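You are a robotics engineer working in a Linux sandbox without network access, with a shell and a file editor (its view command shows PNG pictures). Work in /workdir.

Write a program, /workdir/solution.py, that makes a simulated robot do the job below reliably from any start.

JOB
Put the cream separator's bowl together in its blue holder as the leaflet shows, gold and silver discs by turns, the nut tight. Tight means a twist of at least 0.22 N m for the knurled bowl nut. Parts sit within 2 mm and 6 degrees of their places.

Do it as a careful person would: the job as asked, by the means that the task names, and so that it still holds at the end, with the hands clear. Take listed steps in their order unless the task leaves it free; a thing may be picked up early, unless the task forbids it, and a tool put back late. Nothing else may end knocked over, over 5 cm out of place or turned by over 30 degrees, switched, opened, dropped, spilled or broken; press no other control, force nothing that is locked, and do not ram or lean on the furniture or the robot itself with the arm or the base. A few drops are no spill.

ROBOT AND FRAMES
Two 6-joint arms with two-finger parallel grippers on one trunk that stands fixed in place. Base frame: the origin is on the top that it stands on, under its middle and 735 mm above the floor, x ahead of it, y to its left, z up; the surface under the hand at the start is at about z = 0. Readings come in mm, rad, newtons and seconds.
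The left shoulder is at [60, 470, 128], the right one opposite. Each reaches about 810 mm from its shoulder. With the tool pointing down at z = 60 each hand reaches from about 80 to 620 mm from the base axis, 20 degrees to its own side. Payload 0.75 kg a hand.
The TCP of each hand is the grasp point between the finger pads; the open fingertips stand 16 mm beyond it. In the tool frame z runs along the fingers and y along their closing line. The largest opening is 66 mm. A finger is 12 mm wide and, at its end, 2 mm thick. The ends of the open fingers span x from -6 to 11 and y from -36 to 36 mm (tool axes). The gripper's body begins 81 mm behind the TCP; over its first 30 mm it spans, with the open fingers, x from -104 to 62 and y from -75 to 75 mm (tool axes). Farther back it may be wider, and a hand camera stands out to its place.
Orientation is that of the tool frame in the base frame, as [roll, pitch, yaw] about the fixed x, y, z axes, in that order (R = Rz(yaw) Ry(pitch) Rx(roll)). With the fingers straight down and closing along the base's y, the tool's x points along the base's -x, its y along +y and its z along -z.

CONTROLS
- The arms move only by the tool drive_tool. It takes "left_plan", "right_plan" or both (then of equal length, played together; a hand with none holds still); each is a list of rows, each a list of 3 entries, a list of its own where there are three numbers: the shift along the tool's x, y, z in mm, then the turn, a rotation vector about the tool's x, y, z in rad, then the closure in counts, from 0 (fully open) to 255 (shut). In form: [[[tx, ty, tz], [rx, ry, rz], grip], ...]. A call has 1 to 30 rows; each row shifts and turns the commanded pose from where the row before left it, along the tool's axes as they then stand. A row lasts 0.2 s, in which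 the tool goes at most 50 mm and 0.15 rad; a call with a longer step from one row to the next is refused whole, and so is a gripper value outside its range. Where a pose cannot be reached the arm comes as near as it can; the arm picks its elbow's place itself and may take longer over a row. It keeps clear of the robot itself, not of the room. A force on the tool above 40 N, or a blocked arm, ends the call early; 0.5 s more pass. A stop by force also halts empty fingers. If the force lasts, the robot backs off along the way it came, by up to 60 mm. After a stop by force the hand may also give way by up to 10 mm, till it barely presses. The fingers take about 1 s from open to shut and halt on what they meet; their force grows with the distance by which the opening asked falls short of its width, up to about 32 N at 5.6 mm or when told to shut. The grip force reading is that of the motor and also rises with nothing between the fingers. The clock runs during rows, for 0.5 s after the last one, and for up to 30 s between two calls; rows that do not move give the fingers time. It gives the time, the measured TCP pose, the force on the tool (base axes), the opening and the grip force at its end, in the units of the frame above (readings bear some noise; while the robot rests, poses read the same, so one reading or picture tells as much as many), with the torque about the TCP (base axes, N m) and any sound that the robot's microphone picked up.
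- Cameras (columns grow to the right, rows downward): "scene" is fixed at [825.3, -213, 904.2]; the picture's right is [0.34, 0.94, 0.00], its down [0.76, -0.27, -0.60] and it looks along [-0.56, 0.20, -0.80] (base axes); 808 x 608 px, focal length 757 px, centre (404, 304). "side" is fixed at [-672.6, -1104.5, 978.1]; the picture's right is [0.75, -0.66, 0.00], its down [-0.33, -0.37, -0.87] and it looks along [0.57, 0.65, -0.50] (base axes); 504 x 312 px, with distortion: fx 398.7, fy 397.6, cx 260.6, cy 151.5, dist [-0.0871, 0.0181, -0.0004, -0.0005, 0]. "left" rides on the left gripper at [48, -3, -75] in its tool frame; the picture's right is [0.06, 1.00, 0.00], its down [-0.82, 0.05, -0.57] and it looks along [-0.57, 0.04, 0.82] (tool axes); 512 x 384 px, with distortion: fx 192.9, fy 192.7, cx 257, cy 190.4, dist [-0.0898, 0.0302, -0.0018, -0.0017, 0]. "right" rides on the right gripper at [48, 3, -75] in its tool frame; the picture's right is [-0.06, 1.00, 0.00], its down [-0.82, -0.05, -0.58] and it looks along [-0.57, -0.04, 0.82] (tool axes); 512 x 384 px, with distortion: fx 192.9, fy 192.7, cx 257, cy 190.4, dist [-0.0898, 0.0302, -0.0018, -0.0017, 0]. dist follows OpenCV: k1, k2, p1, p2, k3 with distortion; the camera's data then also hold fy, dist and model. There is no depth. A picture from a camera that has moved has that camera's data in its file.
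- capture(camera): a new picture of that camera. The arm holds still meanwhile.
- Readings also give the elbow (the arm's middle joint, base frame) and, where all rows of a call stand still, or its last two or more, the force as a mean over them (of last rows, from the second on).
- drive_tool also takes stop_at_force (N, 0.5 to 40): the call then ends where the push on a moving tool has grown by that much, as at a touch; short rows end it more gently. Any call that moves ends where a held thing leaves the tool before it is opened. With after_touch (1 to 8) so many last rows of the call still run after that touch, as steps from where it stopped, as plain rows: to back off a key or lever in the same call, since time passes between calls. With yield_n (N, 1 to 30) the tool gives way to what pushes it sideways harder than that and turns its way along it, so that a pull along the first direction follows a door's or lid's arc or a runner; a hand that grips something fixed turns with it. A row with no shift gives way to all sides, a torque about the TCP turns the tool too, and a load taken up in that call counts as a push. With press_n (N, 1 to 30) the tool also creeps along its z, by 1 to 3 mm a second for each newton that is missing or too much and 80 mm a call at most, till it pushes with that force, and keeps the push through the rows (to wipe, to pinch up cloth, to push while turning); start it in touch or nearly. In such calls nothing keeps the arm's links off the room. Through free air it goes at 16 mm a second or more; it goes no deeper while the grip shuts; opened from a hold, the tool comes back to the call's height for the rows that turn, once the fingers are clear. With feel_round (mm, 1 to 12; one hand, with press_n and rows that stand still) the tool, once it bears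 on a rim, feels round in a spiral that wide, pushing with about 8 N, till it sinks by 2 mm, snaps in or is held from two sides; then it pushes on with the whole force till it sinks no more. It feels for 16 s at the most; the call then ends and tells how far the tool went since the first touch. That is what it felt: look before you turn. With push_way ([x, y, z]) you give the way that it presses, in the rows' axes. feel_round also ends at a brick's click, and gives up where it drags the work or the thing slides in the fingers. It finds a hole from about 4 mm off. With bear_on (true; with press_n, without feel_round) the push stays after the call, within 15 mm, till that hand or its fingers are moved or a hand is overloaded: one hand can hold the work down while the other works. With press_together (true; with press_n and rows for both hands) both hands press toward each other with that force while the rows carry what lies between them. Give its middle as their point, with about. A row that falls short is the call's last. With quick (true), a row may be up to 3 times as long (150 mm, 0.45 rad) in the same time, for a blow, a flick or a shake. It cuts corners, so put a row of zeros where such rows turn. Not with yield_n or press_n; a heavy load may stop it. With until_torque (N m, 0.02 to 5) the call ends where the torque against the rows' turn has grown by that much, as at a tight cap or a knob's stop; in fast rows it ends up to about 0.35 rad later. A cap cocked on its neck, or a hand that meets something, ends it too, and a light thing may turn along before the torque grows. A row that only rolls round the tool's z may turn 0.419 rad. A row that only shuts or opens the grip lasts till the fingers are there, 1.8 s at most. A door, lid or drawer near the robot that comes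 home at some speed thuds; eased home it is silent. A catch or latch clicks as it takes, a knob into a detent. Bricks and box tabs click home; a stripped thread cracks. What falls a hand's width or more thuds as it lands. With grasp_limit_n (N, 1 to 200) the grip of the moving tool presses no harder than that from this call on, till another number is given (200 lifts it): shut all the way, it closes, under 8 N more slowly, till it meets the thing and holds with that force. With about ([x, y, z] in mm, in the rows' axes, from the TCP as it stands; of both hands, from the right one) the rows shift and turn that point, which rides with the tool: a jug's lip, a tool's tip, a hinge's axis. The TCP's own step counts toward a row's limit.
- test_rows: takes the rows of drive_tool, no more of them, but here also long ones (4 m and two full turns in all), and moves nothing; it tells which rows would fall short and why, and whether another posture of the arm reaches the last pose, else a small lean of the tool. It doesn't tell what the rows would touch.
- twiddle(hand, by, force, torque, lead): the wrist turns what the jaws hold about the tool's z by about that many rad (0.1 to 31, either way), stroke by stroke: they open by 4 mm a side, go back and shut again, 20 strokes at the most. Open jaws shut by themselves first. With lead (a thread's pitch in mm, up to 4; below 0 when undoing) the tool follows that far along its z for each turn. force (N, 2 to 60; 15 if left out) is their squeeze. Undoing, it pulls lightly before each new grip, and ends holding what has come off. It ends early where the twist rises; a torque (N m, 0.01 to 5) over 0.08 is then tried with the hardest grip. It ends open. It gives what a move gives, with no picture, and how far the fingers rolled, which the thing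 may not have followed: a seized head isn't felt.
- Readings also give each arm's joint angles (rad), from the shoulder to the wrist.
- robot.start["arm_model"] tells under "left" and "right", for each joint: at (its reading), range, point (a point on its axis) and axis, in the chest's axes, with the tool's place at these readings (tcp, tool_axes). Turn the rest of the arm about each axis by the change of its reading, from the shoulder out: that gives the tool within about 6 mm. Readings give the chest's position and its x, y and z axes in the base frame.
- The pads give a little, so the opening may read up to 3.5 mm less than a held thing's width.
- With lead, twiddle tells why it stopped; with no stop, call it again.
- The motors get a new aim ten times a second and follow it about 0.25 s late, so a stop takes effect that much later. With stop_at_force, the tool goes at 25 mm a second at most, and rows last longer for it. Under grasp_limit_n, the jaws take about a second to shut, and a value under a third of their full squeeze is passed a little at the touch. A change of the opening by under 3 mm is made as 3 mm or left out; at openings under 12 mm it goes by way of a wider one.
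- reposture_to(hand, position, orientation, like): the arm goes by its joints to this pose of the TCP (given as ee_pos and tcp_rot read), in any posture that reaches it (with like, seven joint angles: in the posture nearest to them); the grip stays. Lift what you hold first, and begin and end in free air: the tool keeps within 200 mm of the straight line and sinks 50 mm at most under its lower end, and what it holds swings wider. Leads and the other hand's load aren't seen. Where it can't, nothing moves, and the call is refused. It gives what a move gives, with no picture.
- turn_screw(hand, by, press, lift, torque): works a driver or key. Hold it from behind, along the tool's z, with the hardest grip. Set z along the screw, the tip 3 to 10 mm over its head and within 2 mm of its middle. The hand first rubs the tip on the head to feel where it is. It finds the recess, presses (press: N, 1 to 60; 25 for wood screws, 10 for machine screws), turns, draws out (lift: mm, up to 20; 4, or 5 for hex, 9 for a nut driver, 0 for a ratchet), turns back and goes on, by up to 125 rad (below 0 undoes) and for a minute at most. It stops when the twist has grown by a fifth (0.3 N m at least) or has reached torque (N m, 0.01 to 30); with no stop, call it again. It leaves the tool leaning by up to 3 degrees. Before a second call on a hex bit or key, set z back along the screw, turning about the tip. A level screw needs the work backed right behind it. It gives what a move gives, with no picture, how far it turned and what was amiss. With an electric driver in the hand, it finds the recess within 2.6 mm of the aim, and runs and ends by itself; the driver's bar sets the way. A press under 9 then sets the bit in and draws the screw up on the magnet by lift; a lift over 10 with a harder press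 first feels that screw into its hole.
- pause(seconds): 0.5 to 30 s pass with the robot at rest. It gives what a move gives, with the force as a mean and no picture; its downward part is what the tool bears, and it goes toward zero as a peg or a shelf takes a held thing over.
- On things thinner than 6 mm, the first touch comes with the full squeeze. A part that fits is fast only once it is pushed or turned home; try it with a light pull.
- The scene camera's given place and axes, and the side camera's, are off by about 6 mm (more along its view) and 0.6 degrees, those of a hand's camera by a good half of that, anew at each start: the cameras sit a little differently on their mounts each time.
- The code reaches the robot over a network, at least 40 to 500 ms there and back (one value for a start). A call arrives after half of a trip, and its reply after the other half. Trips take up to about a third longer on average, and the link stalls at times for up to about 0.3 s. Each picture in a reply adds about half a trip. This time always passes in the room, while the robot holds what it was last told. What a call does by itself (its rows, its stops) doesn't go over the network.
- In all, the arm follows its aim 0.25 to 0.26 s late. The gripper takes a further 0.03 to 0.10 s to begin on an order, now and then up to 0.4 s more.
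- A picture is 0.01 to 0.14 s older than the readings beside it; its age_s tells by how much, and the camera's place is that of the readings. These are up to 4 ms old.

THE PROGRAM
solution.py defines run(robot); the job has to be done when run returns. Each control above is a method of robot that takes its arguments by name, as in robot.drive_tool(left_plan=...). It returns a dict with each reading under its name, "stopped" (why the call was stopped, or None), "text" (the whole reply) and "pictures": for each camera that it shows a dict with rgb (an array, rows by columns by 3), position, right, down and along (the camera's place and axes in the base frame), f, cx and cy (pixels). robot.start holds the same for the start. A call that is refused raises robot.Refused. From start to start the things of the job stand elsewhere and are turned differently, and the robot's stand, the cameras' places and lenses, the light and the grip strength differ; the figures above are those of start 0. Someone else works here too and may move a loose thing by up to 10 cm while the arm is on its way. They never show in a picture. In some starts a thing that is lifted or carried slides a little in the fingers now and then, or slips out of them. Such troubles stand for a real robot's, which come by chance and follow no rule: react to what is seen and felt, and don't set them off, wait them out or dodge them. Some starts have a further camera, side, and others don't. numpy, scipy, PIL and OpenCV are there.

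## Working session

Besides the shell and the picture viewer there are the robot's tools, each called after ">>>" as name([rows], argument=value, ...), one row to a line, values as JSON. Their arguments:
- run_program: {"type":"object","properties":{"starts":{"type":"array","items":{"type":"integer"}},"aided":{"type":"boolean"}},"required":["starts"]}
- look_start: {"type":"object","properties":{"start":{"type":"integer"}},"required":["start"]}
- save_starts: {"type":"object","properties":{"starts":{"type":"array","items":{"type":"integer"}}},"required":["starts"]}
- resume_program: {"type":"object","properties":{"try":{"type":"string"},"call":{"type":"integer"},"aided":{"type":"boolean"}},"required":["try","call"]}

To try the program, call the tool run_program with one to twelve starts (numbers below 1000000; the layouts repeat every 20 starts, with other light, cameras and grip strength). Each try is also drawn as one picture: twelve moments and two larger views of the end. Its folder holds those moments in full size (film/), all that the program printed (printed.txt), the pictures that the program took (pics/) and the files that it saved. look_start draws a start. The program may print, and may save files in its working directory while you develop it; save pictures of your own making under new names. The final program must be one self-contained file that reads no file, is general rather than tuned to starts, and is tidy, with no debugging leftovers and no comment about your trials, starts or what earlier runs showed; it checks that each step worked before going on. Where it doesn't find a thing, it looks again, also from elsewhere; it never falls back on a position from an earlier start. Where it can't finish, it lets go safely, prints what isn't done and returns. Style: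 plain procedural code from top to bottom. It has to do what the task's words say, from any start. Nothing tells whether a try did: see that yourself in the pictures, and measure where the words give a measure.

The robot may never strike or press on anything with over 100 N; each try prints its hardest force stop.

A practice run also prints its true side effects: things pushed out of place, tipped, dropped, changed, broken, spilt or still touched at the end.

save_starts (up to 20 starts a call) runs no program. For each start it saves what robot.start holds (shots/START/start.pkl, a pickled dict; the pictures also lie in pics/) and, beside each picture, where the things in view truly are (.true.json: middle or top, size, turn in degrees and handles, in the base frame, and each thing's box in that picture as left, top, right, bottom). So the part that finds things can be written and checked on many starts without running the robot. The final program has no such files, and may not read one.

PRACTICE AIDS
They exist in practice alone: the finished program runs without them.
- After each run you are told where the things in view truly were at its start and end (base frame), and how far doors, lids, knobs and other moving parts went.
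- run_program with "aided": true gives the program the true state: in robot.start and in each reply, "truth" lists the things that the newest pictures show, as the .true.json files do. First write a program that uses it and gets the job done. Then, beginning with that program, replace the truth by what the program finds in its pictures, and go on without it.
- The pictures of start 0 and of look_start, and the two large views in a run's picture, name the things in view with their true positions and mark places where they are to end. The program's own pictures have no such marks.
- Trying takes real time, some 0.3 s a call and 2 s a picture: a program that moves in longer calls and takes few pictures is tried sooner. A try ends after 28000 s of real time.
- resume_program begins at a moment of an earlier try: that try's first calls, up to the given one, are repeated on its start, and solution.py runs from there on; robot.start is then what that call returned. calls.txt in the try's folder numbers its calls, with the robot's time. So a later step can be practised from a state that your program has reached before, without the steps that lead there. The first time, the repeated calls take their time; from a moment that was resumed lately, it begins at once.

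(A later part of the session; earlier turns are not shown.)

```bash
cd /workdir; ls; ls dev dev/parts; wc -l dev/parts/*.py; cat dev/build.sh; cat solution.py
```

```text
dev
pics
runs
shots
solution.py
start0
dev:
__pycache__
an1.py
an2.py
an3.py
build.sh
cal1.pkl
cal1.py
cal2.pkl
cal2.py
core.py
expo.py
fing.py
fing2.py
full.py
kin1.py
lib.py
m0.png
m1.png
mont.py
nut1.py
nut2.py
nut3.py
o.sh
parts
pf.py
pf2.py
pv.py
replay.py
res.py
t1.pkl
t1.py
t2.py
t3.py
tm.py
v.png
vis.py
w.png
wrap.py

dev/parts:
a_head.py
b_vision.py
c_motion.py
d_look.py
e_find.py
f_grip.py
g_fit.py
z_dev.py
  254 dev/parts/a_head.py
  309 dev/parts/b_vision.py
  208 dev/parts/c_motion.py
   92 dev/parts/d_look.py
  147 dev/parts/e_find.py
  230 dev/parts/f_grip.py
  275 dev/parts/g_fit.py
   23 dev/parts/z_dev.py
 1538 total
cat /workdir/dev/parts/[a-z]_*.py > /workdir/dev/core.py
import sys; sys.path.insert(0,'/workdir/dev')
import wrap,core
def run(robot): wrap.main(robot,core.run)
```

```bash
cd /workdir; cat dev/parts/a_head.py dev/parts/c_motion.py
```

```text
"""Puts a cream separator's bowl together in its blue holder.

Lengths are in mm. The working frame has its origin on the table top under the holder's socket and
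its axes along the parts board. Each arm is calibrated against that board through its hand camera,
and each part is measured in that camera before it is gripped, in the hand, and on its seat.
"""
import cv2
import numpy as np
from scipy.spatial.transform import Rotation

inv = np.linalg.inv
norm = np.linalg.norm
UP = np.array([0.0, 0.0, 1.0])
TOOL_DOWN = np.diag([-1.0, 1.0, -1.0])

# Half sections of the round parts, as (radius, height) from the underside round to the bore.
PROFILES = {
    "spindle": [(0, 11), (32.9, 11), (32.9, 19.1), (24.6, 19.1), (24.6, 23.4), (22.5, 25.1), (5.8, 25.1),
                (5.8, 107.5), (5, 109.2), (0, 109.2)],
    "ring": [(25, 0.7), (30, 0.7), (30, 4.7), (25, 4.7)],
    "distributor": [(6.1, 0), (24.2, 0), (24.2, 3.8), (14, 13.2), (10, 13.2), (10, 58.6), (9.1, 60.4), (6.1, 60.4)],
    "disc": [(10.3, 9), (25, 0), (25, 1.6), (15.1, 12.1), (10.3, 12.1)],
    "top disc": [(10.2, 9), (25, 0), (25, 1.9), (14.9, 12), (14.9, 26.1), (10.2, 26.1)],
    "hood": [(6.1, 0), (30.5, 0), (30.5, 48.8), (20.1, 58.5), (20.1, 74.7), (6.1, 74.7)],
    "nut": [(5.8, 0), (10, 0), (10, 4), (16.4, 4), (16.4, 17.2), (5.8, 17.2)],
}
# The corners of a profile whose circles show as clear edges, and those by which a part is sought.
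CREASES = {"spindle": (1, 2, 3, 4, 8), "ring": (1, 2, 3), "distributor": (2, 4, 6, 7), "disc": (2, 3, 4),
           "top disc": (2, 3, 4, 5), "hood": (1, 2, 3, 4, 5), "nut": (3, 4, 5)}
MARKS = {"ring": [(2, 3)], "top disc": [(2, 4, 5)], "spindle": [(2, 4)], "hood": [(4, 5)], "disc": [(2, 3, 4)],
         "distributor": [(2,), (6, 7)], "nut": [(4, 5)]}
FACES = {"ring": (2, 3), "top disc": (2, 3), "spindle": (2, 3), "hood": (4, 5), "disc": (2, 3),
         "distributor": (2, 3), "nut": (4, 5)}
NAMES = {("ring", "red"): "ring", ("top disc", "blue"): "top disc", ("spindle", "silver"): "spindle",
         ("hood", "silver"): "hood", ("disc", "gold"): "gold disc", ("disc", "silver"): "silver disc",
         ("distributor", "silver"): "distributor", ("nut", "gold"): "nut", ("nut", "silver"): "nut"}
KINDS = {name: kind for (kind, _), name in NAMES.items()}
STANDING_HEIGHTS = {"ring": (19.0,), "top disc": (26.0, 9.0), "disc": (26.0, 9.0)}

# How a part is held: the height on it, its width there, the place on the pads (tool x and z), the squeeze.
GRIPS = {"spindle": (72, 12, 3.5, 6, 30), "ring": (2.7, 28, 3.5, 11.5, 8), "distributor": (48, 20, 3.5, 6, 20),
         "disc": (1, 50, 3.5, 12.5, 15), "top disc": (21, 30, 3.5, 11, 20), "hood": (68, 40, 3.5, 10, 25),
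         "nut": (11.5, 33, 0.0, 8.5, 25)}
# The leaflet's steps: the part, and the height of its seat over the spindle's foot.
STEPS = [("spindle", 0.0), ("ring", 19.0), ("distributor", 24.7)]
STEPS += [(("gold disc", "silver disc")[k % 2], 30.2 + 4.47 * k) for k in range(8)]
STEPS += [("top disc", 66.0), ("hood", 23.8), ("nut", 98.5)]
# Heights over the spindle's foot: where a part first comes near something, and where it meets its fit.
ENTRIES = {"spindle": (11, 11), "ring": (95, 30), "distributor": (109, 109), "disc": (100, 76.5),
           "top disc": (100, 76.5), "hood": (70, 40), "nut": (109, 109)}
MOUTHS = {"disc": 9.0, "top disc": 9.0, "hood": 69.0}
FOOT_HALF, FOOT_HEIGHT, FOOT_CHAMFER = 12.0, 11.0, 1.5
# The nut: where it meets its thread, the wrist's stroke, and the twists in N m.
THREAD_START, STROKE, NUT_OFFSET = 108.5, 5.3, 1.0
SNUG_TWIST, TIGHT_TWIST, AIMED_TWIST = 0.14, 0.22, 0.34

# The parts board, the holder on it, and the slope behind it where the leaflet stands.
BOARD_TOP, SOCKET_TOP = 9.0, 39.0
BOARD_MIDDLE, BOARD_HALF = np.array([10.0, 0.0]), np.array([150.0, 440.0])
HOLDER_OUTLINES = [(55, 70, 23.5), (52, 67, 27.2), (26.5, 26.5, 39.2), (14.4, 14.4, 39.2)]
HOLDER_BLOCKS = HOLDER_OUTLINES[:3]
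LEAFLET_FOOT, LEAFLET_SLOPE, LEAFLET_HALF = 190.0, 0.36, 300.0
# Where an arm looks over its side of the board: x, the distance from the middle, the heading.
SURVEYS = [[(130, 240, 0.2), (60, 330, 0.0), (0, 200, 0.0), (-70, 320, 0.0), (-120, 200, -0.1)],
           [(100, 400, 0.5), (100, 150, 0.6), (-20, 130, 1.0), (-130, 110, 0.9), (-130, 280, -1.0), (20, 330, -1.2)]]

# Corners of a shut finger in the tool frame: both ends of its tip, its inner edge, its outer edge.
FINGER = np.array([[8.4, 0.5, 16.9], [-1.2, 0.0, 15.6], [-20.1, 5.3, -35.1], [16.1, 19.5, -23.8]])
FINGER_OUTLINE = np.array([[8.4, 0.5, 16.9], [15, 17, -19], [15, 90, -19], [-30, 90, -60], [-30, 8, -62],
                           [-1.2, 0.0, 15.6]])
# Boxes round a shut finger and round the gripper's body, each by two opposite corners.
FINGER_BOXES = np.array([[[-6, 0, 6], [11, 5, 16.5]], [[-10, 0, -8], [13, 12, 6]], [[-18, 0, -26], [17, 22, -8]],
                         [[-30, 0, -81], [25, 42, -26]]])
BODY_BOXES = np.array([[[-104, -75, -111], [62, 75, -81]], [[-115, -80, -200], [70, 80, -111]],
                       [[35, -20, -81], [62, 20, -65]]])
FULL_OPENING, FINGERTIP, PAD_GIVE = 66.0, 16.3, 2.2

JOINTS = [0, 1, 3, 4, 5, 6]
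# How far each joint trails its aim, and the least turn that is worth asking of it.
JOINT_PLAY = np.array([5.5, 10, 7, 1.5, 2, 4]) / 1000
JOINT_STILL = np.array([0.3, 0.3, 0.4, 0.8, 0.8, 3]) / 1000
TRAVEL_HEIGHT = 150.0
# What is unknown about an arm: its joints' zeros, its stand's place and its camera's place.
ARM_SPREAD = np.array([0.025, 0.012, 0.015, 0.045, 0.04, 0.045, 20, 20, 4, 0.005, 0.005, 0.04,
                       2.5, 2.5, 4.5, 0.006, 0.006, 0.006])
SIGHT_SPREAD = np.array([0.2, 0.2, 0.2, 0.001, 0.001, 0.001])


class Trouble(Exception):
    """A step that cannot be done."""


# ---------------------------------------------------------------- poses

def turn(vector):
    return cv2.Rodrigues(np.asarray(vector, float))[0]


def turn_of(matrix):
    return Rotation.from_matrix(matrix).as_rotvec()


def pose(place, axes=np.eye(3)):
    result = np.eye(4)
    result[:3, :3], result[:3, 3] = axes, place
    return result


def squared(axes):
    u, _, vt = np.linalg.svd(np.asarray(axes, float))
    return u @ vt


def twist(six):
    return pose(six[:3], turn(six[3:]))


def twist_of(frame):
    return np.r_[frame[:3, 3], turn_of(frame[:3, :3])]


def carry(frame, points):
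    return points @ frame[:3, :3].T + frame[:3, 3]


def lean_of(frame):
    return np.arccos(np.clip(frame[2, 2], -1, 1))


def turn_between(a, b):
    axis = np.cross(a, b)
    return turn(axis / max(norm(axis), 1e-9) * np.arctan2(norm(axis), a @ b))


def hand_axes(heading, tilt):
    """Fingers down and leaning by tilt toward the heading, the camera on the other side."""
    return turn(heading * UP) @ turn([0, -tilt, 0]) @ TOOL_DOWN


def heading_of(hand):
    return np.arctan2(-hand[0, 1], hand[1, 1])


def raised(frame, height):
    return pose(height * UP) @ frame


def wrapped(angle, period=2 * np.pi):
    return (angle + period / 2) % period - period / 2


def slopes(function, at, step=1e-3):
    base = function(at)
    return base, np.stack([(function(at + step * e) - base) / step for e in np.eye(len(at))], -1)


# ---------------------------------------------------------------- the arms' geometry

def given_camera(pic):
    return pose(pic["position"], squared(np.array([pic["right"], pic["down"], pic["along"]]).T))


def given_tool(reply, name):
    return pose(reply[name + "_ee_pos"], Rotation.from_euler("xyz", reply[name + "_tcp_rot"]).as_matrix())


def make_arm(start, name):
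    model = start["arm_model"][name]
    chest = np.array([0, 0, start["chest position"][2]])
    axes = np.array(model["axis"])[JOINTS]
    mount = inv(given_tool(start, name)) @ given_camera(start["pictures"][name])
    arm = {"name": name, "at": np.array(model["at"])[JOINTS], "range": np.array(model["range"])[JOINTS],
           "axis": axes / norm(axes, axis=1)[:, None], "point": np.array(model["point"])[JOINTS] + chest,
           "home": pose(model["tcp"] + chest, squared(np.array(model["tool_axes"]).T)),
           "mount": mount, "mount_errors": [], "lens": mount, "stand": np.eye(4), "shift": np.eye(4),
           "errors": np.zeros(len(ARM_SPREAD)), "doubt": np.eye(len(ARM_SPREAD)), "sights": [],
           "q": np.array(model["at"])[JOINTS], "lag": np.zeros(6), "play": JOINT_PLAY.copy(),
           "grip": 0, "held": None}
    take_readings(arm, start)
    return arm


def forward(arm, q):
    """The tool's pose as the robot reckons it, and how it changes with each joint."""
    frame, axes, points = np.eye(4), [], []
    for axis, point, angle in zip(arm["axis"], arm["point"], q - arm["at"]):
        axes.append(frame[:3, :3] @ axis)
        points.append(carry(frame, point))
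        swing = turn(axis * angle)
        frame = frame @ pose(point - swing @ point, swing)
    frame = frame @ arm["home"]
    return frame, np.vstack([np.cross(axes, frame[:3, 3] - np.array(points)).T, np.array(axes).T])


def inverse(arm, goal, q):
    weights = np.array([1, 1, 1, 200, 200, 200.0])
    for _ in range(40):
        frame, jacobian = forward(arm, q)
        miss = weights * np.r_[goal[:3, 3] - frame[:3, 3], turn_of(goal[:3, :3] @ frame[:3, :3].T)]
        if norm(miss) < 0.005:
            return q
        jacobian = jacobian * weights[:, None]
        step = np.linalg.solve(jacobian.T @ jacobian + np.eye(6), jacobian.T @ miss)
        q = q + step * min(1, 0.4 / np.abs(step).max())
    return None


def take_readings(arm, reply):
    arm["read"] = given_tool(reply, arm["name"])
    arm["width"] = reply[arm["name"] + "_width"]
    bias = twist(np.mean(arm["mount_errors"], axis=0)) if arm["mount_errors"] else np.eye(4)
    angles = np.array(reply[arm["name"] + "_joint angles"])[JOINTS]
    refined = inverse(arm, arm["read"] @ bias, angles)
    arm["q"] = angles if refined is None else refined


def camera_at(arm, q, errors):
    e = errors * ARM_SPREAD
    return twist(e[6:12]) @ arm["stand"] @ forward(arm, q + e[:6])[0] @ arm["mount"] @ twist(e[12:])


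def hand_at(arm):
    """Where the hand truly is."""
    return arm["shift"] @ camera_at(arm, arm["q"], arm["errors"]) @ inv(arm["lens"])


def joints_for(arm, hand, q):
    """The joint readings at which the hand truly has this pose, or None if it is out of reach."""
    e = arm["errors"] * ARM_SPREAD
    camera = inv(arm["shift"] @ twist(e[6:12]) @ arm["stand"]) @ hand @ arm["lens"]
    q = inverse(arm, camera @ inv(arm["mount"] @ twist(e[12:])), q + e[:6])
    if q is None:
        return None
    q = q - e[:6]
    inside = np.all(q > arm["range"][:, 0] + 0.05) and np.all(q < arm["range"][:, 1] - 0.05)
    return q if inside and q[2] > 0.42 else None


def shoulder_of(arm):
    return carry(twist((arm["errors"] * ARM_SPREAD)[6:12]) @ arm["stand"], arm["point"][1])


def heading_to(arm, place):
    way = place[:2] - shoulder_of(arm)[:2]
    return np.arctan2(way[1], way[0])


def posture_for(arm, hand):
    """Like joints_for, from a plain posture that points at the pose."""
    heading = heading_to(arm, hand[:3, 3])
    roll = wrapped(heading_of(hand) - heading)
    sign = arm["axis"][0, 2]
    return joints_for(arm, hand, np.array([sign * heading, 0.3, 1.2, 0.0, 1.5, -sign * roll]))



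# ---------------------------------------------------------------- room for the hand

def skin(kind):
    corners = np.array(PROFILES[kind], float)
    rims = np.vstack([np.linspace(a, b, 2 + int(norm(b - a) / 8)) for a, b in zip(corners, corners[1:])])
    return np.vstack([circle(radius, height)[::2, :3] for radius, height in rims])


def things_in(cell, without=None):
    return [(part["kind"], part["frame"]) for part in cell["parts"] if part is not without]


def obstacles(cell, without=None):
    points = [rectangle(*block, 6.0)[:, :3] for block in HOLDER_BLOCKS]
    return np.vstack(points + [carry(frame, skin(kind)) for kind, frame in things_in(cell, without)])


def hand_boxes(width):
    fingers = [np.sort(finger_points(FINGER_BOXES, width, side), axis=1) for side in (-1, 1)]
    return np.vstack(fingers + [BODY_BOXES])


def hand_corners(hand, width):
    return carry(hand, np.vstack([grid(*box.T) for box in hand_boxes(width)]))


def room_for(hand, width, points):
    """How far the hand at this pose is from the points and from the leaflet."""
    boxes, points = hand_boxes(width)[:, :, None], carry(inv(hand), points)
    gaps = np.maximum(np.maximum(boxes[:, 0] - points, points - boxes[:, 1]), 0)
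    x, y, z = hand_corners(hand, width).T
    to_leaflet = np.maximum(LEAFLET_FOOT + LEAFLET_SLOPE * z - x, np.abs(y) - LEAFLET_HALF)
    return min(norm(gaps, axis=2).min(), to_leaflet.min())


# ---------------------------------------------------------------- moving

def play(cell, arm, rows, **options):
    """Runs rows, and sees that they ran as meant and that the hand still has its load. Gives the last reply."""
    for first in range(0, len(rows), 30):
        reply = cell["robot"].drive_tool(**{arm["name"] + "_plan": rows[first:first + 30]}, **options)
        take_readings(arm, reply)
        if reply["stopped"]:
            take_readings(arm, cell["robot"].pause(seconds=1.5))
            arm["lag"] = np.zeros(6)
        part = arm["held"]
        if part and arm["width"] < 0.72 * GRIPS[part["kind"]][1]:
            part["frame"], arm["held"] = hand_at(arm) @ part["in hand"], None
            raise forget(cell, part, "is not in the hand")
        if reply["stopped"] and not ("until_torque" in options and "torque" in reply["stopped"]):
            raise Trouble(f"the {arm['name']} hand was stopped")
    return reply


def drive(cell, arm, path, pace):
    """Moves through these joint angles, leading each joint by the play that its friction gives it."""
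    lag, aims = arm["lag"], [arm["q"] + arm["lag"]]
    for before, after in zip([arm["q"]] + path, path):
        lag = np.where(np.abs(after - before) > JOINT_STILL, np.sign(after - before) * arm["play"], lag)
        aims.append(after + lag)
    frames = [forward(arm, q)[0] for q in aims]
    steps = np.array([twist_of(inv(a) @ b) for a, b in zip(frames, frames[1:])])
    lengths = np.r_[0, np.cumsum(np.maximum(norm(steps[:, :3], axis=1) / pace, norm(steps[:, 3:], axis=1) / 0.13))]
    count = int(np.ceil(lengths[-1] + min(2, lengths[-1]) + 1e-6))
    shares = np.minimum(np.minimum(np.arange(count, 0, -1), np.arange(1, count + 1)), 3)
    marks = np.r_[0, np.cumsum(shares)] / shares.sum() * lengths[-1]
    frames = [forward(arm, q)[0] for q in np.array([np.interp(marks, lengths, q) for q in np.transpose(aims)]).T]
    steps = [twist_of(inv(a) @ b).tolist() for a, b in zip(frames, frames[1:])]
    rows = [[step[:3], step[3:], arm["grip"]] for step in steps + [[0.0] * 6]]
    play(cell, arm, rows)
    arm["lag"] = np.clip(aims[-1] - arm["q"], -arm["play"], arm["play"])


def ease(cell, arm, shift, pace=4.0):
    """Shifts the hand without turning it, which the arm does more smoothly. Learns the first joint's play."""
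    q, lag, play_now = arm["q"], arm["lag"], arm["play"][0]
    goal = joints_for(arm, pose(shift) @ hand_at(arm), q)
    if goal is None:
        raise Trouble(f"the {arm['name']} hand cannot reach its goal")
    swing = goal[0] - q[0]
    lead = np.sign(swing) * play_now - lag[0] if abs(swing) > 2 * JOINT_STILL[0] else 0.0
    step = carry(inv(forward(arm, q)[0]), forward(arm, goal + lead * np.eye(6)[0])[0][:3, 3])
    aim = inverse(arm, forward(arm, q + lag)[0] @ pose(step), q)
    count = 1 + int(norm(step) / pace)
    rows = [[(step / count).tolist(), [0, 0, 0], arm["grip"]]] * count + [[[0, 0, 0], [0, 0, 0], arm["grip"]]]
    if aim is None:
        raise Trouble(f"the {arm['name']} hand cannot reach its goal")
    play(cell, arm, rows)
    arm["lag"] = aim - arm["q"]
    behind, moved = np.sign(swing) * arm["lag"][0], np.sign(swing) * (arm["q"][0] - q[0])
    if lead and (moved > 0.001 or behind > play_now):
        if abs(lead) > play_now:
            arm["play"][0] = np.clip(play_now + 0.4 * (behind - play_now), 0.002, 0.01)
        arm["lag"][0] = np.sign(swing) * arm["play"][0]
    arm["lag"][0] = np.clip(arm["lag"][0], -arm["play"][0], arm["play"][0])


def sink(cell, arm, way_to_goal, up=UP, stride=3.0, slack=0.2):
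    """Comes down a line in short steps and steers as it goes, till it is there or something holds the hand up.

    The arm's joints keep turning one way all the while, so their friction does not throw the hand aside.
    """
    gains = []
    while len(gains) < 60:
        way, before = way_to_goal(), hand_at(arm)[:3, 3]
        depth = -way @ up
        if depth < 0.7:
            return
        step, aside = min(depth, stride), way + depth * up
        aside *= 0.8 * max(0, 1 - slack / (norm(aside) + 1e-9))
        outward = turn(heading_to(arm, before) * UP) @ [1.0, 0, 0]
        excess = aside @ outward - np.clip(aside @ outward, -0.5 * step, 0.35 * step)
        ease(cell, arm, aside - excess * outward - step * up, 2.0)
        gains.append((step, (before - hand_at(arm)[:3, 3]) @ up))
        asked, made = np.sum(gains[-6:], axis=0)
        note("   .", way_to_goal(), arm["play"][0] * 1000)
        if asked - made > 10 or (len(gains) > 5 and made < 0.5):
            return


def straight(arm, start, goal, q):
    """Joint angles along a straight line, the hand turning the way that its wrist allows."""
    rolls = [wrapped(heading_of(end) - heading_to(arm, end[:3, 3])) for end in (start, goal)]
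    first, last = [heading_to(arm, end[:3, 3]) + roll for end, roll in zip((start, goal), rolls)]
    lean = turn(-first * UP) @ start[:3, :3]
    change = turn_of(lean.T @ turn(-last * UP) @ goal[:3, :3])
    count = 1 + int(max(norm(goal[:3, 3] - start[:3, 3]) / 8, abs(last - first) / 0.05, norm(change) / 0.05))
    path = []
    for t in np.arange(1, count + 1) / count:
        axes = turn((first + t * (last - first)) * UP) @ lean @ turn(t * change)
        q = joints_for(arm, pose(start[:3, 3] + t * (goal[:3, 3] - start[:3, 3]), axes), q)
        if q is None:
            return None
        path.append(q)
    return path


def path_through(arm, frames):
    path = [arm["q"]]
    for start, goal in zip([hand_at(arm)] + frames, frames):
        piece = straight(arm, start, goal, path[-1])
        if piece is None:
            return None
        path += piece
    return path[1:]


def move(cell, arm, goal, pace=20.0):
    path = path_through(arm, [goal])
    if path is None:
        raise Trouble(f"the {arm['name']} hand cannot reach its goal")
    drive(cell, arm, path, pace)


def lowest_point(arm, hand):
    points = [hand_corners(hand, arm["width"])]
    if arm["held"]:
        points.append(carry(hand @ arm["held"]["in hand"], skin(arm["held"]["kind"])))
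    return np.vstack(points)[:, 2].min()


def within_reach(arm, hand):
    """The pose itself, or else the nearest one toward the shoulder that the arm reaches."""
    inward = turn(heading_to(arm, hand[:3, 3]) * UP) @ [-1.0, 0, 0]
    for back in range(0, 200, 10):
        if posture_for(arm, raised(pose(back * inward) @ hand, 4)) is not None:
            return pose(back * inward) @ hand
    return hand


def above(arm, hand):
    """The pose over this one from which the hand and its load pass over everything."""
    return within_reach(arm, raised(hand, max(0, TRAVEL_HEIGHT - lowest_point(arm, hand))))


def travel(cell, arm, goal):
    """Up, across and down to the goal."""
    corners = [above(arm, hand_at(arm)), above(arm, goal), goal]
    path = path_through(arm, corners)
    if path is None:
        path = path_through(arm, [corners[0], above(arm, rest_pose(arm))] + corners[1:])
    if path is None:
        raise Trouble(f"the {arm['name']} hand has no way to its goal")
    drive(cell, arm, path, 28.0 if arm["held"] else 45.0)


def rest_pose(arm):
    shoulder = shoulder_of(arm)
    place = np.array([shoulder[0] + 230, shoulder[1] - np.sign(shoulder[1]) * 60, 220])
    return pose(place, hand_axes(heading_to(arm, place), 0.0))


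def rest(cell, arm):
    if norm(hand_at(arm)[:3, 3] - rest_pose(arm)[:3, 3]) > 30:
        travel(cell, arm, rest_pose(arm))


def open_to(cell, arm, width, **options):
    """Moves the fingers. The joints are slackened first, or the fingers' shake would let them slip on."""
    q, lag = arm["q"], arm["lag"]
    step = 0.7 * carry(inv(forward(arm, q + lag)[0]), forward(arm, q)[0][:3, 3])
    rows = [[(step / 2).tolist(), [0, 0, 0], arm["grip"]]] * 2 + [[[0, 0, 0], [0, 0, 0], arm["grip"]]]
    arm["grip"] = int(np.clip(round(255 * (1 - width / FULL_OPENING)), 0, 255))
    play(cell, arm, rows + [[[0, 0, 0], [0, 0, 0], arm["grip"]]] * 3, **options)
    arm["lag"] = np.clip(0.3 * lag + q - arm["q"], -arm["play"], arm["play"])
    note("  shake", forward(arm, arm["q"])[0][:3, 3] - forward(arm, q)[0][:3, 3], lag[:3] * 1000, arm["width"])
```

```bash
cd /workdir; cat dev/parts/b_vision.py dev/parts/d_look.py
```

```text
# ---------------------------------------------------------------- edges of the models

def radius_of(kind):
    return max(radius for radius, _ in PROFILES[kind])


def height_of(kind):
    return max(height for _, height in PROFILES[kind])


def line(a, b, spacing):
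    a, b = np.asarray(a, float), np.asarray(b, float)
    count = max(1, round(norm(b - a) / spacing))
    along = (np.arange(count)[:, None] + 0.5) / count
    return np.hstack([a + along * (b - a), np.tile((b - a) / norm(b - a), (count, 1))])


def circle(radius, height):
    count = int(np.clip(3 * radius, 24, 64))
    cos, sin = np.cos(np.arange(count) * 2 * np.pi / count), np.sin(np.arange(count) * 2 * np.pi / count)
    return np.c_[radius * cos, radius * sin, np.full(count, height), -sin, cos, np.zeros(count)]


def rectangle(half_x, half_y, height, spacing):
    corners = [(half_x, half_y, height), (-half_x, half_y, height), (-half_x, -half_y, height),
               (half_x, -half_y, height)]
    return np.vstack([line(corners[k - 1], corners[k], spacing) for k in range(4)])


def carry_edges(frame, edges):
    """Edges are rows of a point and the direction of the edge there."""
    return np.hstack([carry(frame, edges[:, :3]), edges[:, 3:] @ frame[:3, :3].T])


def block_hides(block, points, eye):
    corner = np.array(block) - 0.05
    way = eye - points + 1e-9
    low, high = (corner * [-1, -1, 0] - points) / way, (corner - points) / way
    enter, leave = np.minimum(low, high).max(1), np.maximum(low, high).min(1)
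    return (leave > enter) & (leave > 0) & (enter < 1)


def part_hides(kind, frame, points, eye):
    profile = PROFILES[kind]
    points, eye = carry(inv(frame), points), carry(inv(frame), eye)
    length = norm(eye - points, axis=1)
    way = (eye - points) / length[:, None]
    hidden = np.zeros(len(points), bool)
    for (r0, z0), (r1, z1) in zip(profile, profile[1:] + profile[:1]):
        if z0 == z1:
            t = (z0 - points[:, 2]) / (way[:, 2] + 1e-12)
            radius = norm(points[:, :2] + t[:, None] * way[:, :2], axis=1)
            hidden |= (t > 0.3) & (t < length) & (radius > min(r0, r1)) & (radius < max(r0, r1))
        elif r0 or r1:
            slope = (r1 - r0) / (z1 - z0)
            radius, widening = r0 + slope * (points[:, 2] - z0), slope * way[:, 2]
            a = (way[:, :2] ** 2).sum(1) - widening ** 2 + 1e-12
            b = (points[:, :2] * way[:, :2]).sum(1) - radius * widening
            square = b * b - a * ((points[:, :2] ** 2).sum(1) - radius ** 2)
            for sign in (-1, 1):
                t = (sign * np.sqrt(np.maximum(square, 0)) - b) / a
                z = points[:, 2] + t * way[:, 2]
                hidden |= (square > 0) & (t > 0.3) & (t < length) & (z > min(z0, z1)) & (z < max(z0, z1))
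    return hidden


def part_edges(kind, frame, eye):
    """The circles and outlines of a part that an eye sees, in the part's own frame."""
    profile = PROFILES[kind]
    edges = [circle(*profile[k]) for k in CREASES[kind]]
    x, y, z = carry(inv(frame), eye)
    for (r0, z0), (r1, z1) in zip(profile, profile[1:]):
        cos = (r0 + (r1 - r0) * (z - z0) / (z1 - z0)) / max(np.hypot(x, y), 1e-6) if z1 - z0 > 4 else 1
        if abs(cos) < 1:
            for angle in np.arctan2(y, x) + np.arccos(cos) * np.array([-1, 1]):
                out = np.array([np.cos(angle), np.sin(angle), 0])
                edges.append(line(r0 * out + z0 * UP, r1 * out + z1 * UP, 2.5))
    edges = np.vstack(edges)
    return edges[~part_hides(kind, np.eye(4), edges[:, :3], np.array([x, y, z]))]


def unhidden(edges, frame, eye, things):
    """Leaves out the edges that lie behind the holder or behind one of the things."""
    points = carry(frame, edges[:, :3])
    hidden = np.zeros(len(points), bool)
    for block in HOLDER_BLOCKS:
        hidden |= block_hides(block, points, eye)
    rays = (points - eye) / norm(points - eye, axis=1)[:, None]
    for kind, place in things:
        radius, height = radius_of(kind), height_of(kind)
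        near = norm(np.cross(carry(place, height / 2 * UP) - eye, rays), axis=1) < np.hypot(radius, height / 2)
        if near.any():
            hidden[near] |= part_hides(kind, place, points[near], eye)
    return edges[~hidden]


def board_edges(eye, things):
    edges = [rectangle(*outline, 3.0) for outline in HOLDER_OUTLINES]
    edges.append(rectangle(*BOARD_HALF, BOARD_TOP, 8.0) + np.r_[BOARD_MIDDLE, 0, 0, 0, 0])
    return unhidden(np.vstack(edges), np.eye(4), eye, things)


def finger_points(points, width, side):
    return (points + [0, width / 2, 0]) * [1, side, 1]


def finger_edges(width):
    edges = []
    for side in (-1, 1):
        a, b, c, d = finger_points(FINGER, width, side)
        edges += [line(0.85 * a + 0.15 * b, 0.15 * a + 0.85 * b, 0.9), line(0.97 * b + 0.03 * c, c, 2.0),
                  line(0.94 * a + 0.06 * d, d, 1.8)]
    return np.vstack(edges)


# ---------------------------------------------------------------- fitting models to pictures

def project(pic, points):
    depth = np.maximum(points[..., 2], 1.0)
    x, y = np.clip(points[..., 0] / depth, -4, 4), np.clip(points[..., 1] / depth, -4, 4)
    k1, k2, p1, p2, k3 = map(float, pic.get("dist", np.zeros(5)))
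    r2 = x * x + y * y
    scale = 1 + r2 * (k1 + r2 * (k2 + r2 * k3))
    return np.stack([pic["f"] * (x * scale + 2 * p1 * x * y + p2 * (r2 + 2 * x * x)) + pic["cx"],
                     pic.get("fy", pic["f"]) * (y * scale + p1 * (r2 + 2 * y * y) + 2 * p2 * x * y) + pic["cy"]], -1)


def on_plane(pic, pixels, height):
    """Where the rays through these pixels meet a level plane."""
    lens = np.array([[pic["f"], 0, pic["cx"]], [0, pic.get("fy", pic["f"]), pic["cy"]], [0, 0, 1]])
    flat = cv2.undistortPoints(np.array(pixels, float).reshape(-1, 1, 2), lens,
                               np.array(pic.get("dist", np.zeros(5)), float)).reshape(-1, 2)
    rays = np.c_[flat, np.ones(len(flat))] @ pic["pose"][:3, :3].T
    eye = pic["pose"][:3, 3]
    return eye + rays * ((height - eye[2]) / np.minimum(rays[:, 2:], -1e-3))


def in_picture(pic, points, directions):
    """Pixels and edge normals of points in the camera's frame, and whether each can be seen."""
    pixels = project(pic, points)
    along = project(pic, points + 0.1 * directions) - pixels
    along /= norm(along, axis=-1, keepdims=True) + 1e-12
    rows, columns = pic["clear"].shape
    clear = pic["clear"][np.clip(pixels[..., 1] + 0.5, 0, rows - 1).astype(int),
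                         np.clip(pixels[..., 0] + 0.5, 0, columns - 1).astype(int)]
    return pixels, np.stack([-along[..., 1], along[..., 0]], -1), clear & (points[..., 2] > 10)


def prepare(pic, frame, outlines=()):
    """A picture with its camera's pose, ready for fitting; outlines are pixels to be left out."""
    covered = np.zeros(pic["rgb"].shape[:2], np.uint8)
    for outline in outlines:
        cv2.fillPoly(covered, [np.clip(outline, -4000, 4000).round().astype(np.int32)], 1)
    covered[[0, -1]] = covered[:, [0, -1]] = 1
    tones = 0.5 * pic["rgb"].astype(np.float32) + 45 * np.log(pic["rgb"].astype(np.float32) + 30)
    return dict(pic, pose=frame, clear=cv2.dilate(covered, np.ones((7, 7), np.uint8)) == 0,
                tones=cv2.GaussianBlur(tones, (0, 0), 0.7), maps={})


def sample(image, pixels):
    grid = pixels.reshape(len(pixels), -1, 2).astype(np.float32)
    values = cv2.remap(image, grid[..., 0], grid[..., 1], cv2.INTER_CUBIC, borderMode=cv2.BORDER_REPLICATE)
    return values.reshape(pixels.shape[:-1] + (3,))


def edge_maps(pic, blur):
    """How clearly each pixel lies on an edge, in hundredths, for each of eight directions of the normal."""
    if blur not in pic["maps"]:
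        smooth = cv2.GaussianBlur(pic["tones"], (0, 0), 0.8)
        gx, gy = cv2.Sobel(smooth, cv2.CV_32F, 1, 0) / 8, cv2.Sobel(smooth, cv2.CV_32F, 0, 1) / 8
        normals = np.float32([(np.cos(k * np.pi / 8), np.sin(k * np.pi / 8)) for k in range(8)])
        slope = [norm(gx * cos + gy * sin, axis=2) for cos, sin in normals]
        maps = (cv2.GaussianBlur(np.clip((slope[k] - slope[k - 4]) / 7, -0.6, 1), (0, 0), blur) for k in range(8))
        pic["maps"][blur] = np.stack([np.round(100 * one).astype(np.int8) for one in maps])
    return pic["maps"][blur]


def shifted(frame, shifts):
    frames = np.tile(frame, (len(shifts), 1, 1))
    frames[:, :3, 3] += shifts
    return frames


def scan(pic, edges, frames, blur):
    """For each of these poses of the edges: their summed match with the picture, and how many are in view."""
    maps, edges = edge_maps(pic, blur), edges.astype(np.float32)
    totals, counts = [], []
    for chunk in np.array_split(frames, 1 + len(frames) * len(edges) // 30000):
        chunk = (inv(pic["pose"]) @ chunk).astype(np.float32)
        axes = chunk[:, :3, :3].transpose(0, 2, 1)
        pixels, normals, clear = in_picture(pic, edges[:, :3] @ axes + chunk[:, None, :3, 3], edges[:, 3:] @ axes)
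        sector = np.round(np.arctan2(normals[..., 1], normals[..., 0]) * 8 / np.pi).astype(int) % 8
        cell = np.where(clear[..., None], pixels + 0.5, 0).astype(int)
        totals.append((maps[sector, cell[..., 1], cell[..., 0]] * clear).sum(1) / 100)
        counts.append(clear.sum(1))
    return np.concatenate(totals), np.concatenate(counts)


def nearest_edges(pic, pixels, normals, reach):
    """How far along each normal the picture has an edge, and how clear that edge is."""
    steps = np.arange(-reach - 1, reach + 1.01, 0.5)
    rays = pixels[:, None] + steps[:, None] * normals[:, None]
    tones = sum(sample(pic["tones"], rays + side * normals[:, None, ::-1] * [1, -1]) for side in (-1, 0, 1)) / 3
    slope, steps = norm(tones[:, 2:] - tones[:, :-2], axis=2), steps[1:-1]
    peak = (slope[:, 1:-1] >= slope[:, :-2]) & (slope[:, 1:-1] > slope[:, 2:])
    merit = peak * np.minimum(slope[:, 1:-1], 20) * np.exp(-(steps[1:-1] / reach) ** 2)
    best, rows = merit.argmax(1) + 1, np.arange(len(pixels))
    before, top, after = slope[rows, best - 1], slope[rows, best], slope[rows, best + 1]
    offset = steps[best] + np.clip(0.25 * (before - after) / np.minimum(before - 2 * top + after, -1e-6), -0.5, 0.5)
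    return offset, np.clip((top - 3) / 8, 0, 1) * peak.any(1)


def fit(pics, edges_seen, placed, start, reaches=(4, 3, 2, 2, 1.5, 1.5)):
    """Fits the pose placed(u) of a model to pictures; u is expected to be about 0 +- 1.

    Gives u, the information that the pictures hold about it, the share of the model's edges in view
    that were found, and their number.
    """
    u = np.array(start, float)
    for reach in reaches:
        frame, rows, offsets, trust = placed(u), [], [], []
        for pic in pics:
            edges = edges_seen(frame, pic["pose"][:3, 3])
            view = inv(pic["pose"])
            pixels, normals, clear = in_picture(pic, *np.hsplit(carry_edges(view @ frame, edges), 2))
            if clear.any():
                points, normals = edges[clear, :3], normals[clear]
                offset, clarity = nearest_edges(pic, pixels[clear], normals, reach)
                rows.append(slopes(lambda v: (project(pic, carry(view @ placed(v), points)) * normals).sum(1), u)[1])
                offsets.append(offset)
                trust.append(clarity)
        if not rows:
            return u, np.zeros((len(u), len(u))), 0.0, 0
        rows, offsets, trust, step = np.vstack(rows), np.concatenate(offsets), np.concatenate(trust), 0 * u
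        for _ in range(5):
            weights = trust / (1 + ((offsets - rows @ step) / (0.25 * reach)) ** 2) / (0.5 * reach) ** 2
            information = rows.T @ (weights[:, None] * rows)
            step = np.linalg.solve(information + np.eye(len(u)), rows.T @ (weights * offsets) - u)
        u = u + step
    return u, information, np.mean(trust * (np.abs(offsets - rows @ step) < 0.8)), len(offsets)


def grid(*axes):
    return np.stack(np.meshgrid(*axes, indexing="ij"), -1).reshape(-1, len(axes))


def span(half, step):
    count = int(half / step)
    return step * np.arange(-count, count + 1)


# ---------------------------------------------------------------- calibration

def locate_fingers(arm, pics):
    """Finds where the hand camera sits relative to the fingers, which it has in view."""
    pics = [prepare(pic, np.eye(4)) for pic in pics]
    edges, spread = finger_edges(arm["width"]), ARM_SPREAD[12:]
    shifts = grid(span(8, 1), span(8, 1), span(14, 2))
    best = shifts[np.argmax(sum(scan(pic, edges, shifted(inv(arm["mount"]), -shifts), 1.0)[0] for pic in pics))]
    u, _, support, _ = fit(pics, lambda frame, eye: edges, lambda v: inv(arm["mount"] @ twist(v * spread)),
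                           np.r_[best, 0, 0, 0] / spread)
    if support < 0.6:
        raise Trouble(f"the {arm['name']} fingers were not found in their camera")
    arm["lens"] = arm["mount"] @ twist(u * spread)


def calibrate(arm):
    """Fits the arm's errors to all the camera poses that were measured on the board."""
    errors = arm["errors"]
    for _ in range(3 if len(arm["sights"]) < 6 else 1):
        information, pull = np.eye(len(errors)), -errors
        for q, camera, root in arm["sights"]:
            miss, rows = slopes(lambda e: root @ twist_of(inv(camera) @ camera_at(arm, q, e)), errors)
            weight = 1 / (1 + miss @ miss / 30)
            information, pull = information + weight * rows.T @ rows, pull - weight * rows.T @ miss
        errors = errors + np.linalg.solve(information, pull)
    arm["errors"], arm["doubt"] = errors, inv(information)


def find_camera(arm, pic, things):
    """Measures the camera's pose on the board and the holder. Gives None if they do not show well."""
    guess = pic["pose"]
    _, rows = slopes(lambda e: twist_of(inv(guess) @ camera_at(arm, arm["q"], e)), arm["errors"])
    root = np.linalg.cholesky(rows @ arm["doubt"] @ rows.T + np.diag(2 * SIGHT_SPREAD) ** 2)
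    edges = board_edges(guess[:3, 3], things)

    def placed(u):
        return guess @ inv(twist(root @ u)) @ inv(guess)

    starts, reaches = [np.zeros(6)], (3, 2, 1.5, 1.5)
    if norm(root[:3]) + 200 * norm(root[3:]) > 4:
        steps = span(1.5 * norm(root[:3]) + 10, 3)
        shifts = grid(steps, steps, [0.0])
        tries = []
        for u in np.random.default_rng(0).normal(size=(24, 6)):
            totals, counts = scan(pic, edges[::4], shifted(placed(u), shifts), 2.0)
            scores = totals / (counts + 20)
            moved = pose(shifts[scores.argmax()]) @ placed(u)
            tries.append((scores.max(), np.linalg.solve(root, twist_of(inv(guess) @ inv(moved) @ guess))))
        starts = [u for _, u in sorted(tries, key=lambda t: -t[0])[:4]]
        reaches = (8, 6, 4, 3, 2, 2, 1.5, 1.5)
    u, information, support, count = max((fit([pic], lambda frame, eye: edges, placed, u, reaches) for u in starts),
                                         key=lambda result: result[2])
    if support < 0.5 or count < 60:
        return None
    scatter = root @ inv(information / 4 + 1e-3 * np.eye(6)) @ root.T + np.diag(SIGHT_SPREAD) ** 2
    return guess @ twist(root @ u), np.linalg.cholesky(inv(scatter)).T, support, count



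# ---------------------------------------------------------------- looking

def view_of(arm, shot):
    """A hand camera's picture, with the camera where the arm's calibration puts it."""
    tool = given_camera(shot) @ inv(arm["mount"])
    arm["mount_errors"].append(twist_of(inv(arm["read"]) @ tool))
    arm["q"] = inverse(arm, tool, arm["q"])
    outlines = [project(shot, carry(inv(arm["lens"]), finger_points(FINGER_OUTLINE, arm["width"], side)))
                for side in (-1, 1)]
    return prepare(shot, camera_at(arm, arm["q"], arm["errors"]), outlines)


def take_bearing(cell, arm, pic):
    """Corrects the picture's pose, and the arm's calibration, by the board and the holder in it."""
    if arm["held"]:
        arm["held"]["frame"] = pic["pose"] @ inv(arm["lens"]) @ arm["held"]["in hand"]
    found = find_camera(arm, pic, things_in(cell))
    arm["shift"] = np.eye(4)
    if found:
        pic["pose"] = found[0]
        if not arm["held"] and len(arm["sights"]) < 24:
            arm["sights"].append((arm["q"], found[0], found[1]))
            calibrate(arm)
        arm["shift"] = pic["pose"] @ inv(camera_at(arm, arm["q"], arm["errors"]))
    return found is not None


def capture(cell, arm):
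    return cell["robot"].capture(camera=arm["name"])["pictures"][arm["name"]]


def look(cell, arm):
    pic = view_of(arm, capture(cell, arm))
    take_bearing(cell, arm, pic)
    return dict(pic, q=arm["q"])


def blue_patches(shot):
    """The middles of blue patches that may be the holder, in the base frame, the largest first."""
    red, green, blue = np.moveaxis(cv2.GaussianBlur(shot["rgb"].astype(np.float32), (0, 0), 1.5) + 10, 2, 0)
    count, labels = cv2.connectedComponents(((blue > 1.3 * red) & (blue > 1.1 * green)).astype(np.uint8))
    patches = []
    for label in np.flatnonzero(np.bincount(labels.ravel(), minlength=count)[1:] > 300) + 1:
        points = on_plane(dict(shot, pose=given_camera(shot)), np.argwhere(labels == label)[:, ::-1], 25.0)
        middle, size, _ = cv2.minAreaRect(points[:, :2].astype(np.float32))
        if 50 < min(size) and max(size) < 220 and norm(middle) < 520:
            patches.append((size[0] * size[1], middle))
    return [np.r_[middle, 0] for _, middle in sorted(patches, reverse=True)]


def find_holder(cell, arm):
    """Ties the arm to the working frame. Gives False if the holder is not in view."""
    shot = capture(cell, arm)
    for middle in blue_patches(shot):
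        arm["stand"] = pose(-middle)
        if take_bearing(cell, arm, view_of(arm, shot)):
            return True
    arm["stand"] = np.eye(4)
    return False


def get_bearings(cell, arm):
    """Finds the fingers and the holder in the arm's camera."""
    locate_fingers(arm, [cell["robot"].start["pictures"][arm["name"]]])
    first, side = hand_at(arm), np.sign(arm["point"][1, 1])
    for back, roll in [(0, 0), (50, 0.5), (-40, 0.9), (20, -0.4)]:
        move(cell, arm, pose(first[:3, 3] - [back, 0, 0], hand_axes(-side * roll, 0.0)), 40.0)
        if find_holder(cell, arm):
            return
    raise Trouble(f"the holder was not found by the {arm['name']} camera")


def study_holder(cell, arm, lift):
    """Looks at the holder from several sides, which calibrates the arm where it matters most."""
    heading, pics = heading_to(arm, np.zeros(3)), []
    for back, height, roll, tilt in [(60, 200, 0.0, 0.25), (50, 165, 0.7, 0.3), (110, 165, -0.1, 0.55),
                                     (40, 165, -0.7, 0.3)]:
        place = turn(heading * UP) @ [-back, 0, height + lift]
        travel(cell, arm, within_reach(arm, pose(place, hand_axes(heading + roll, tilt))))
        pics.append(look(cell, arm))
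    return pics


def survey(cell, arm, places):
    """Pictures of the arm's side of the board from these places: x, distance from the middle, heading."""
    side, pics = np.sign(arm["point"][1, 1]), []
    for x, y, heading in places:
        travel(cell, arm, within_reach(arm, pose([x, side * y, 210], hand_axes(-side * heading, 0.0))))
        pics.append(look(cell, arm))
    return pics
```

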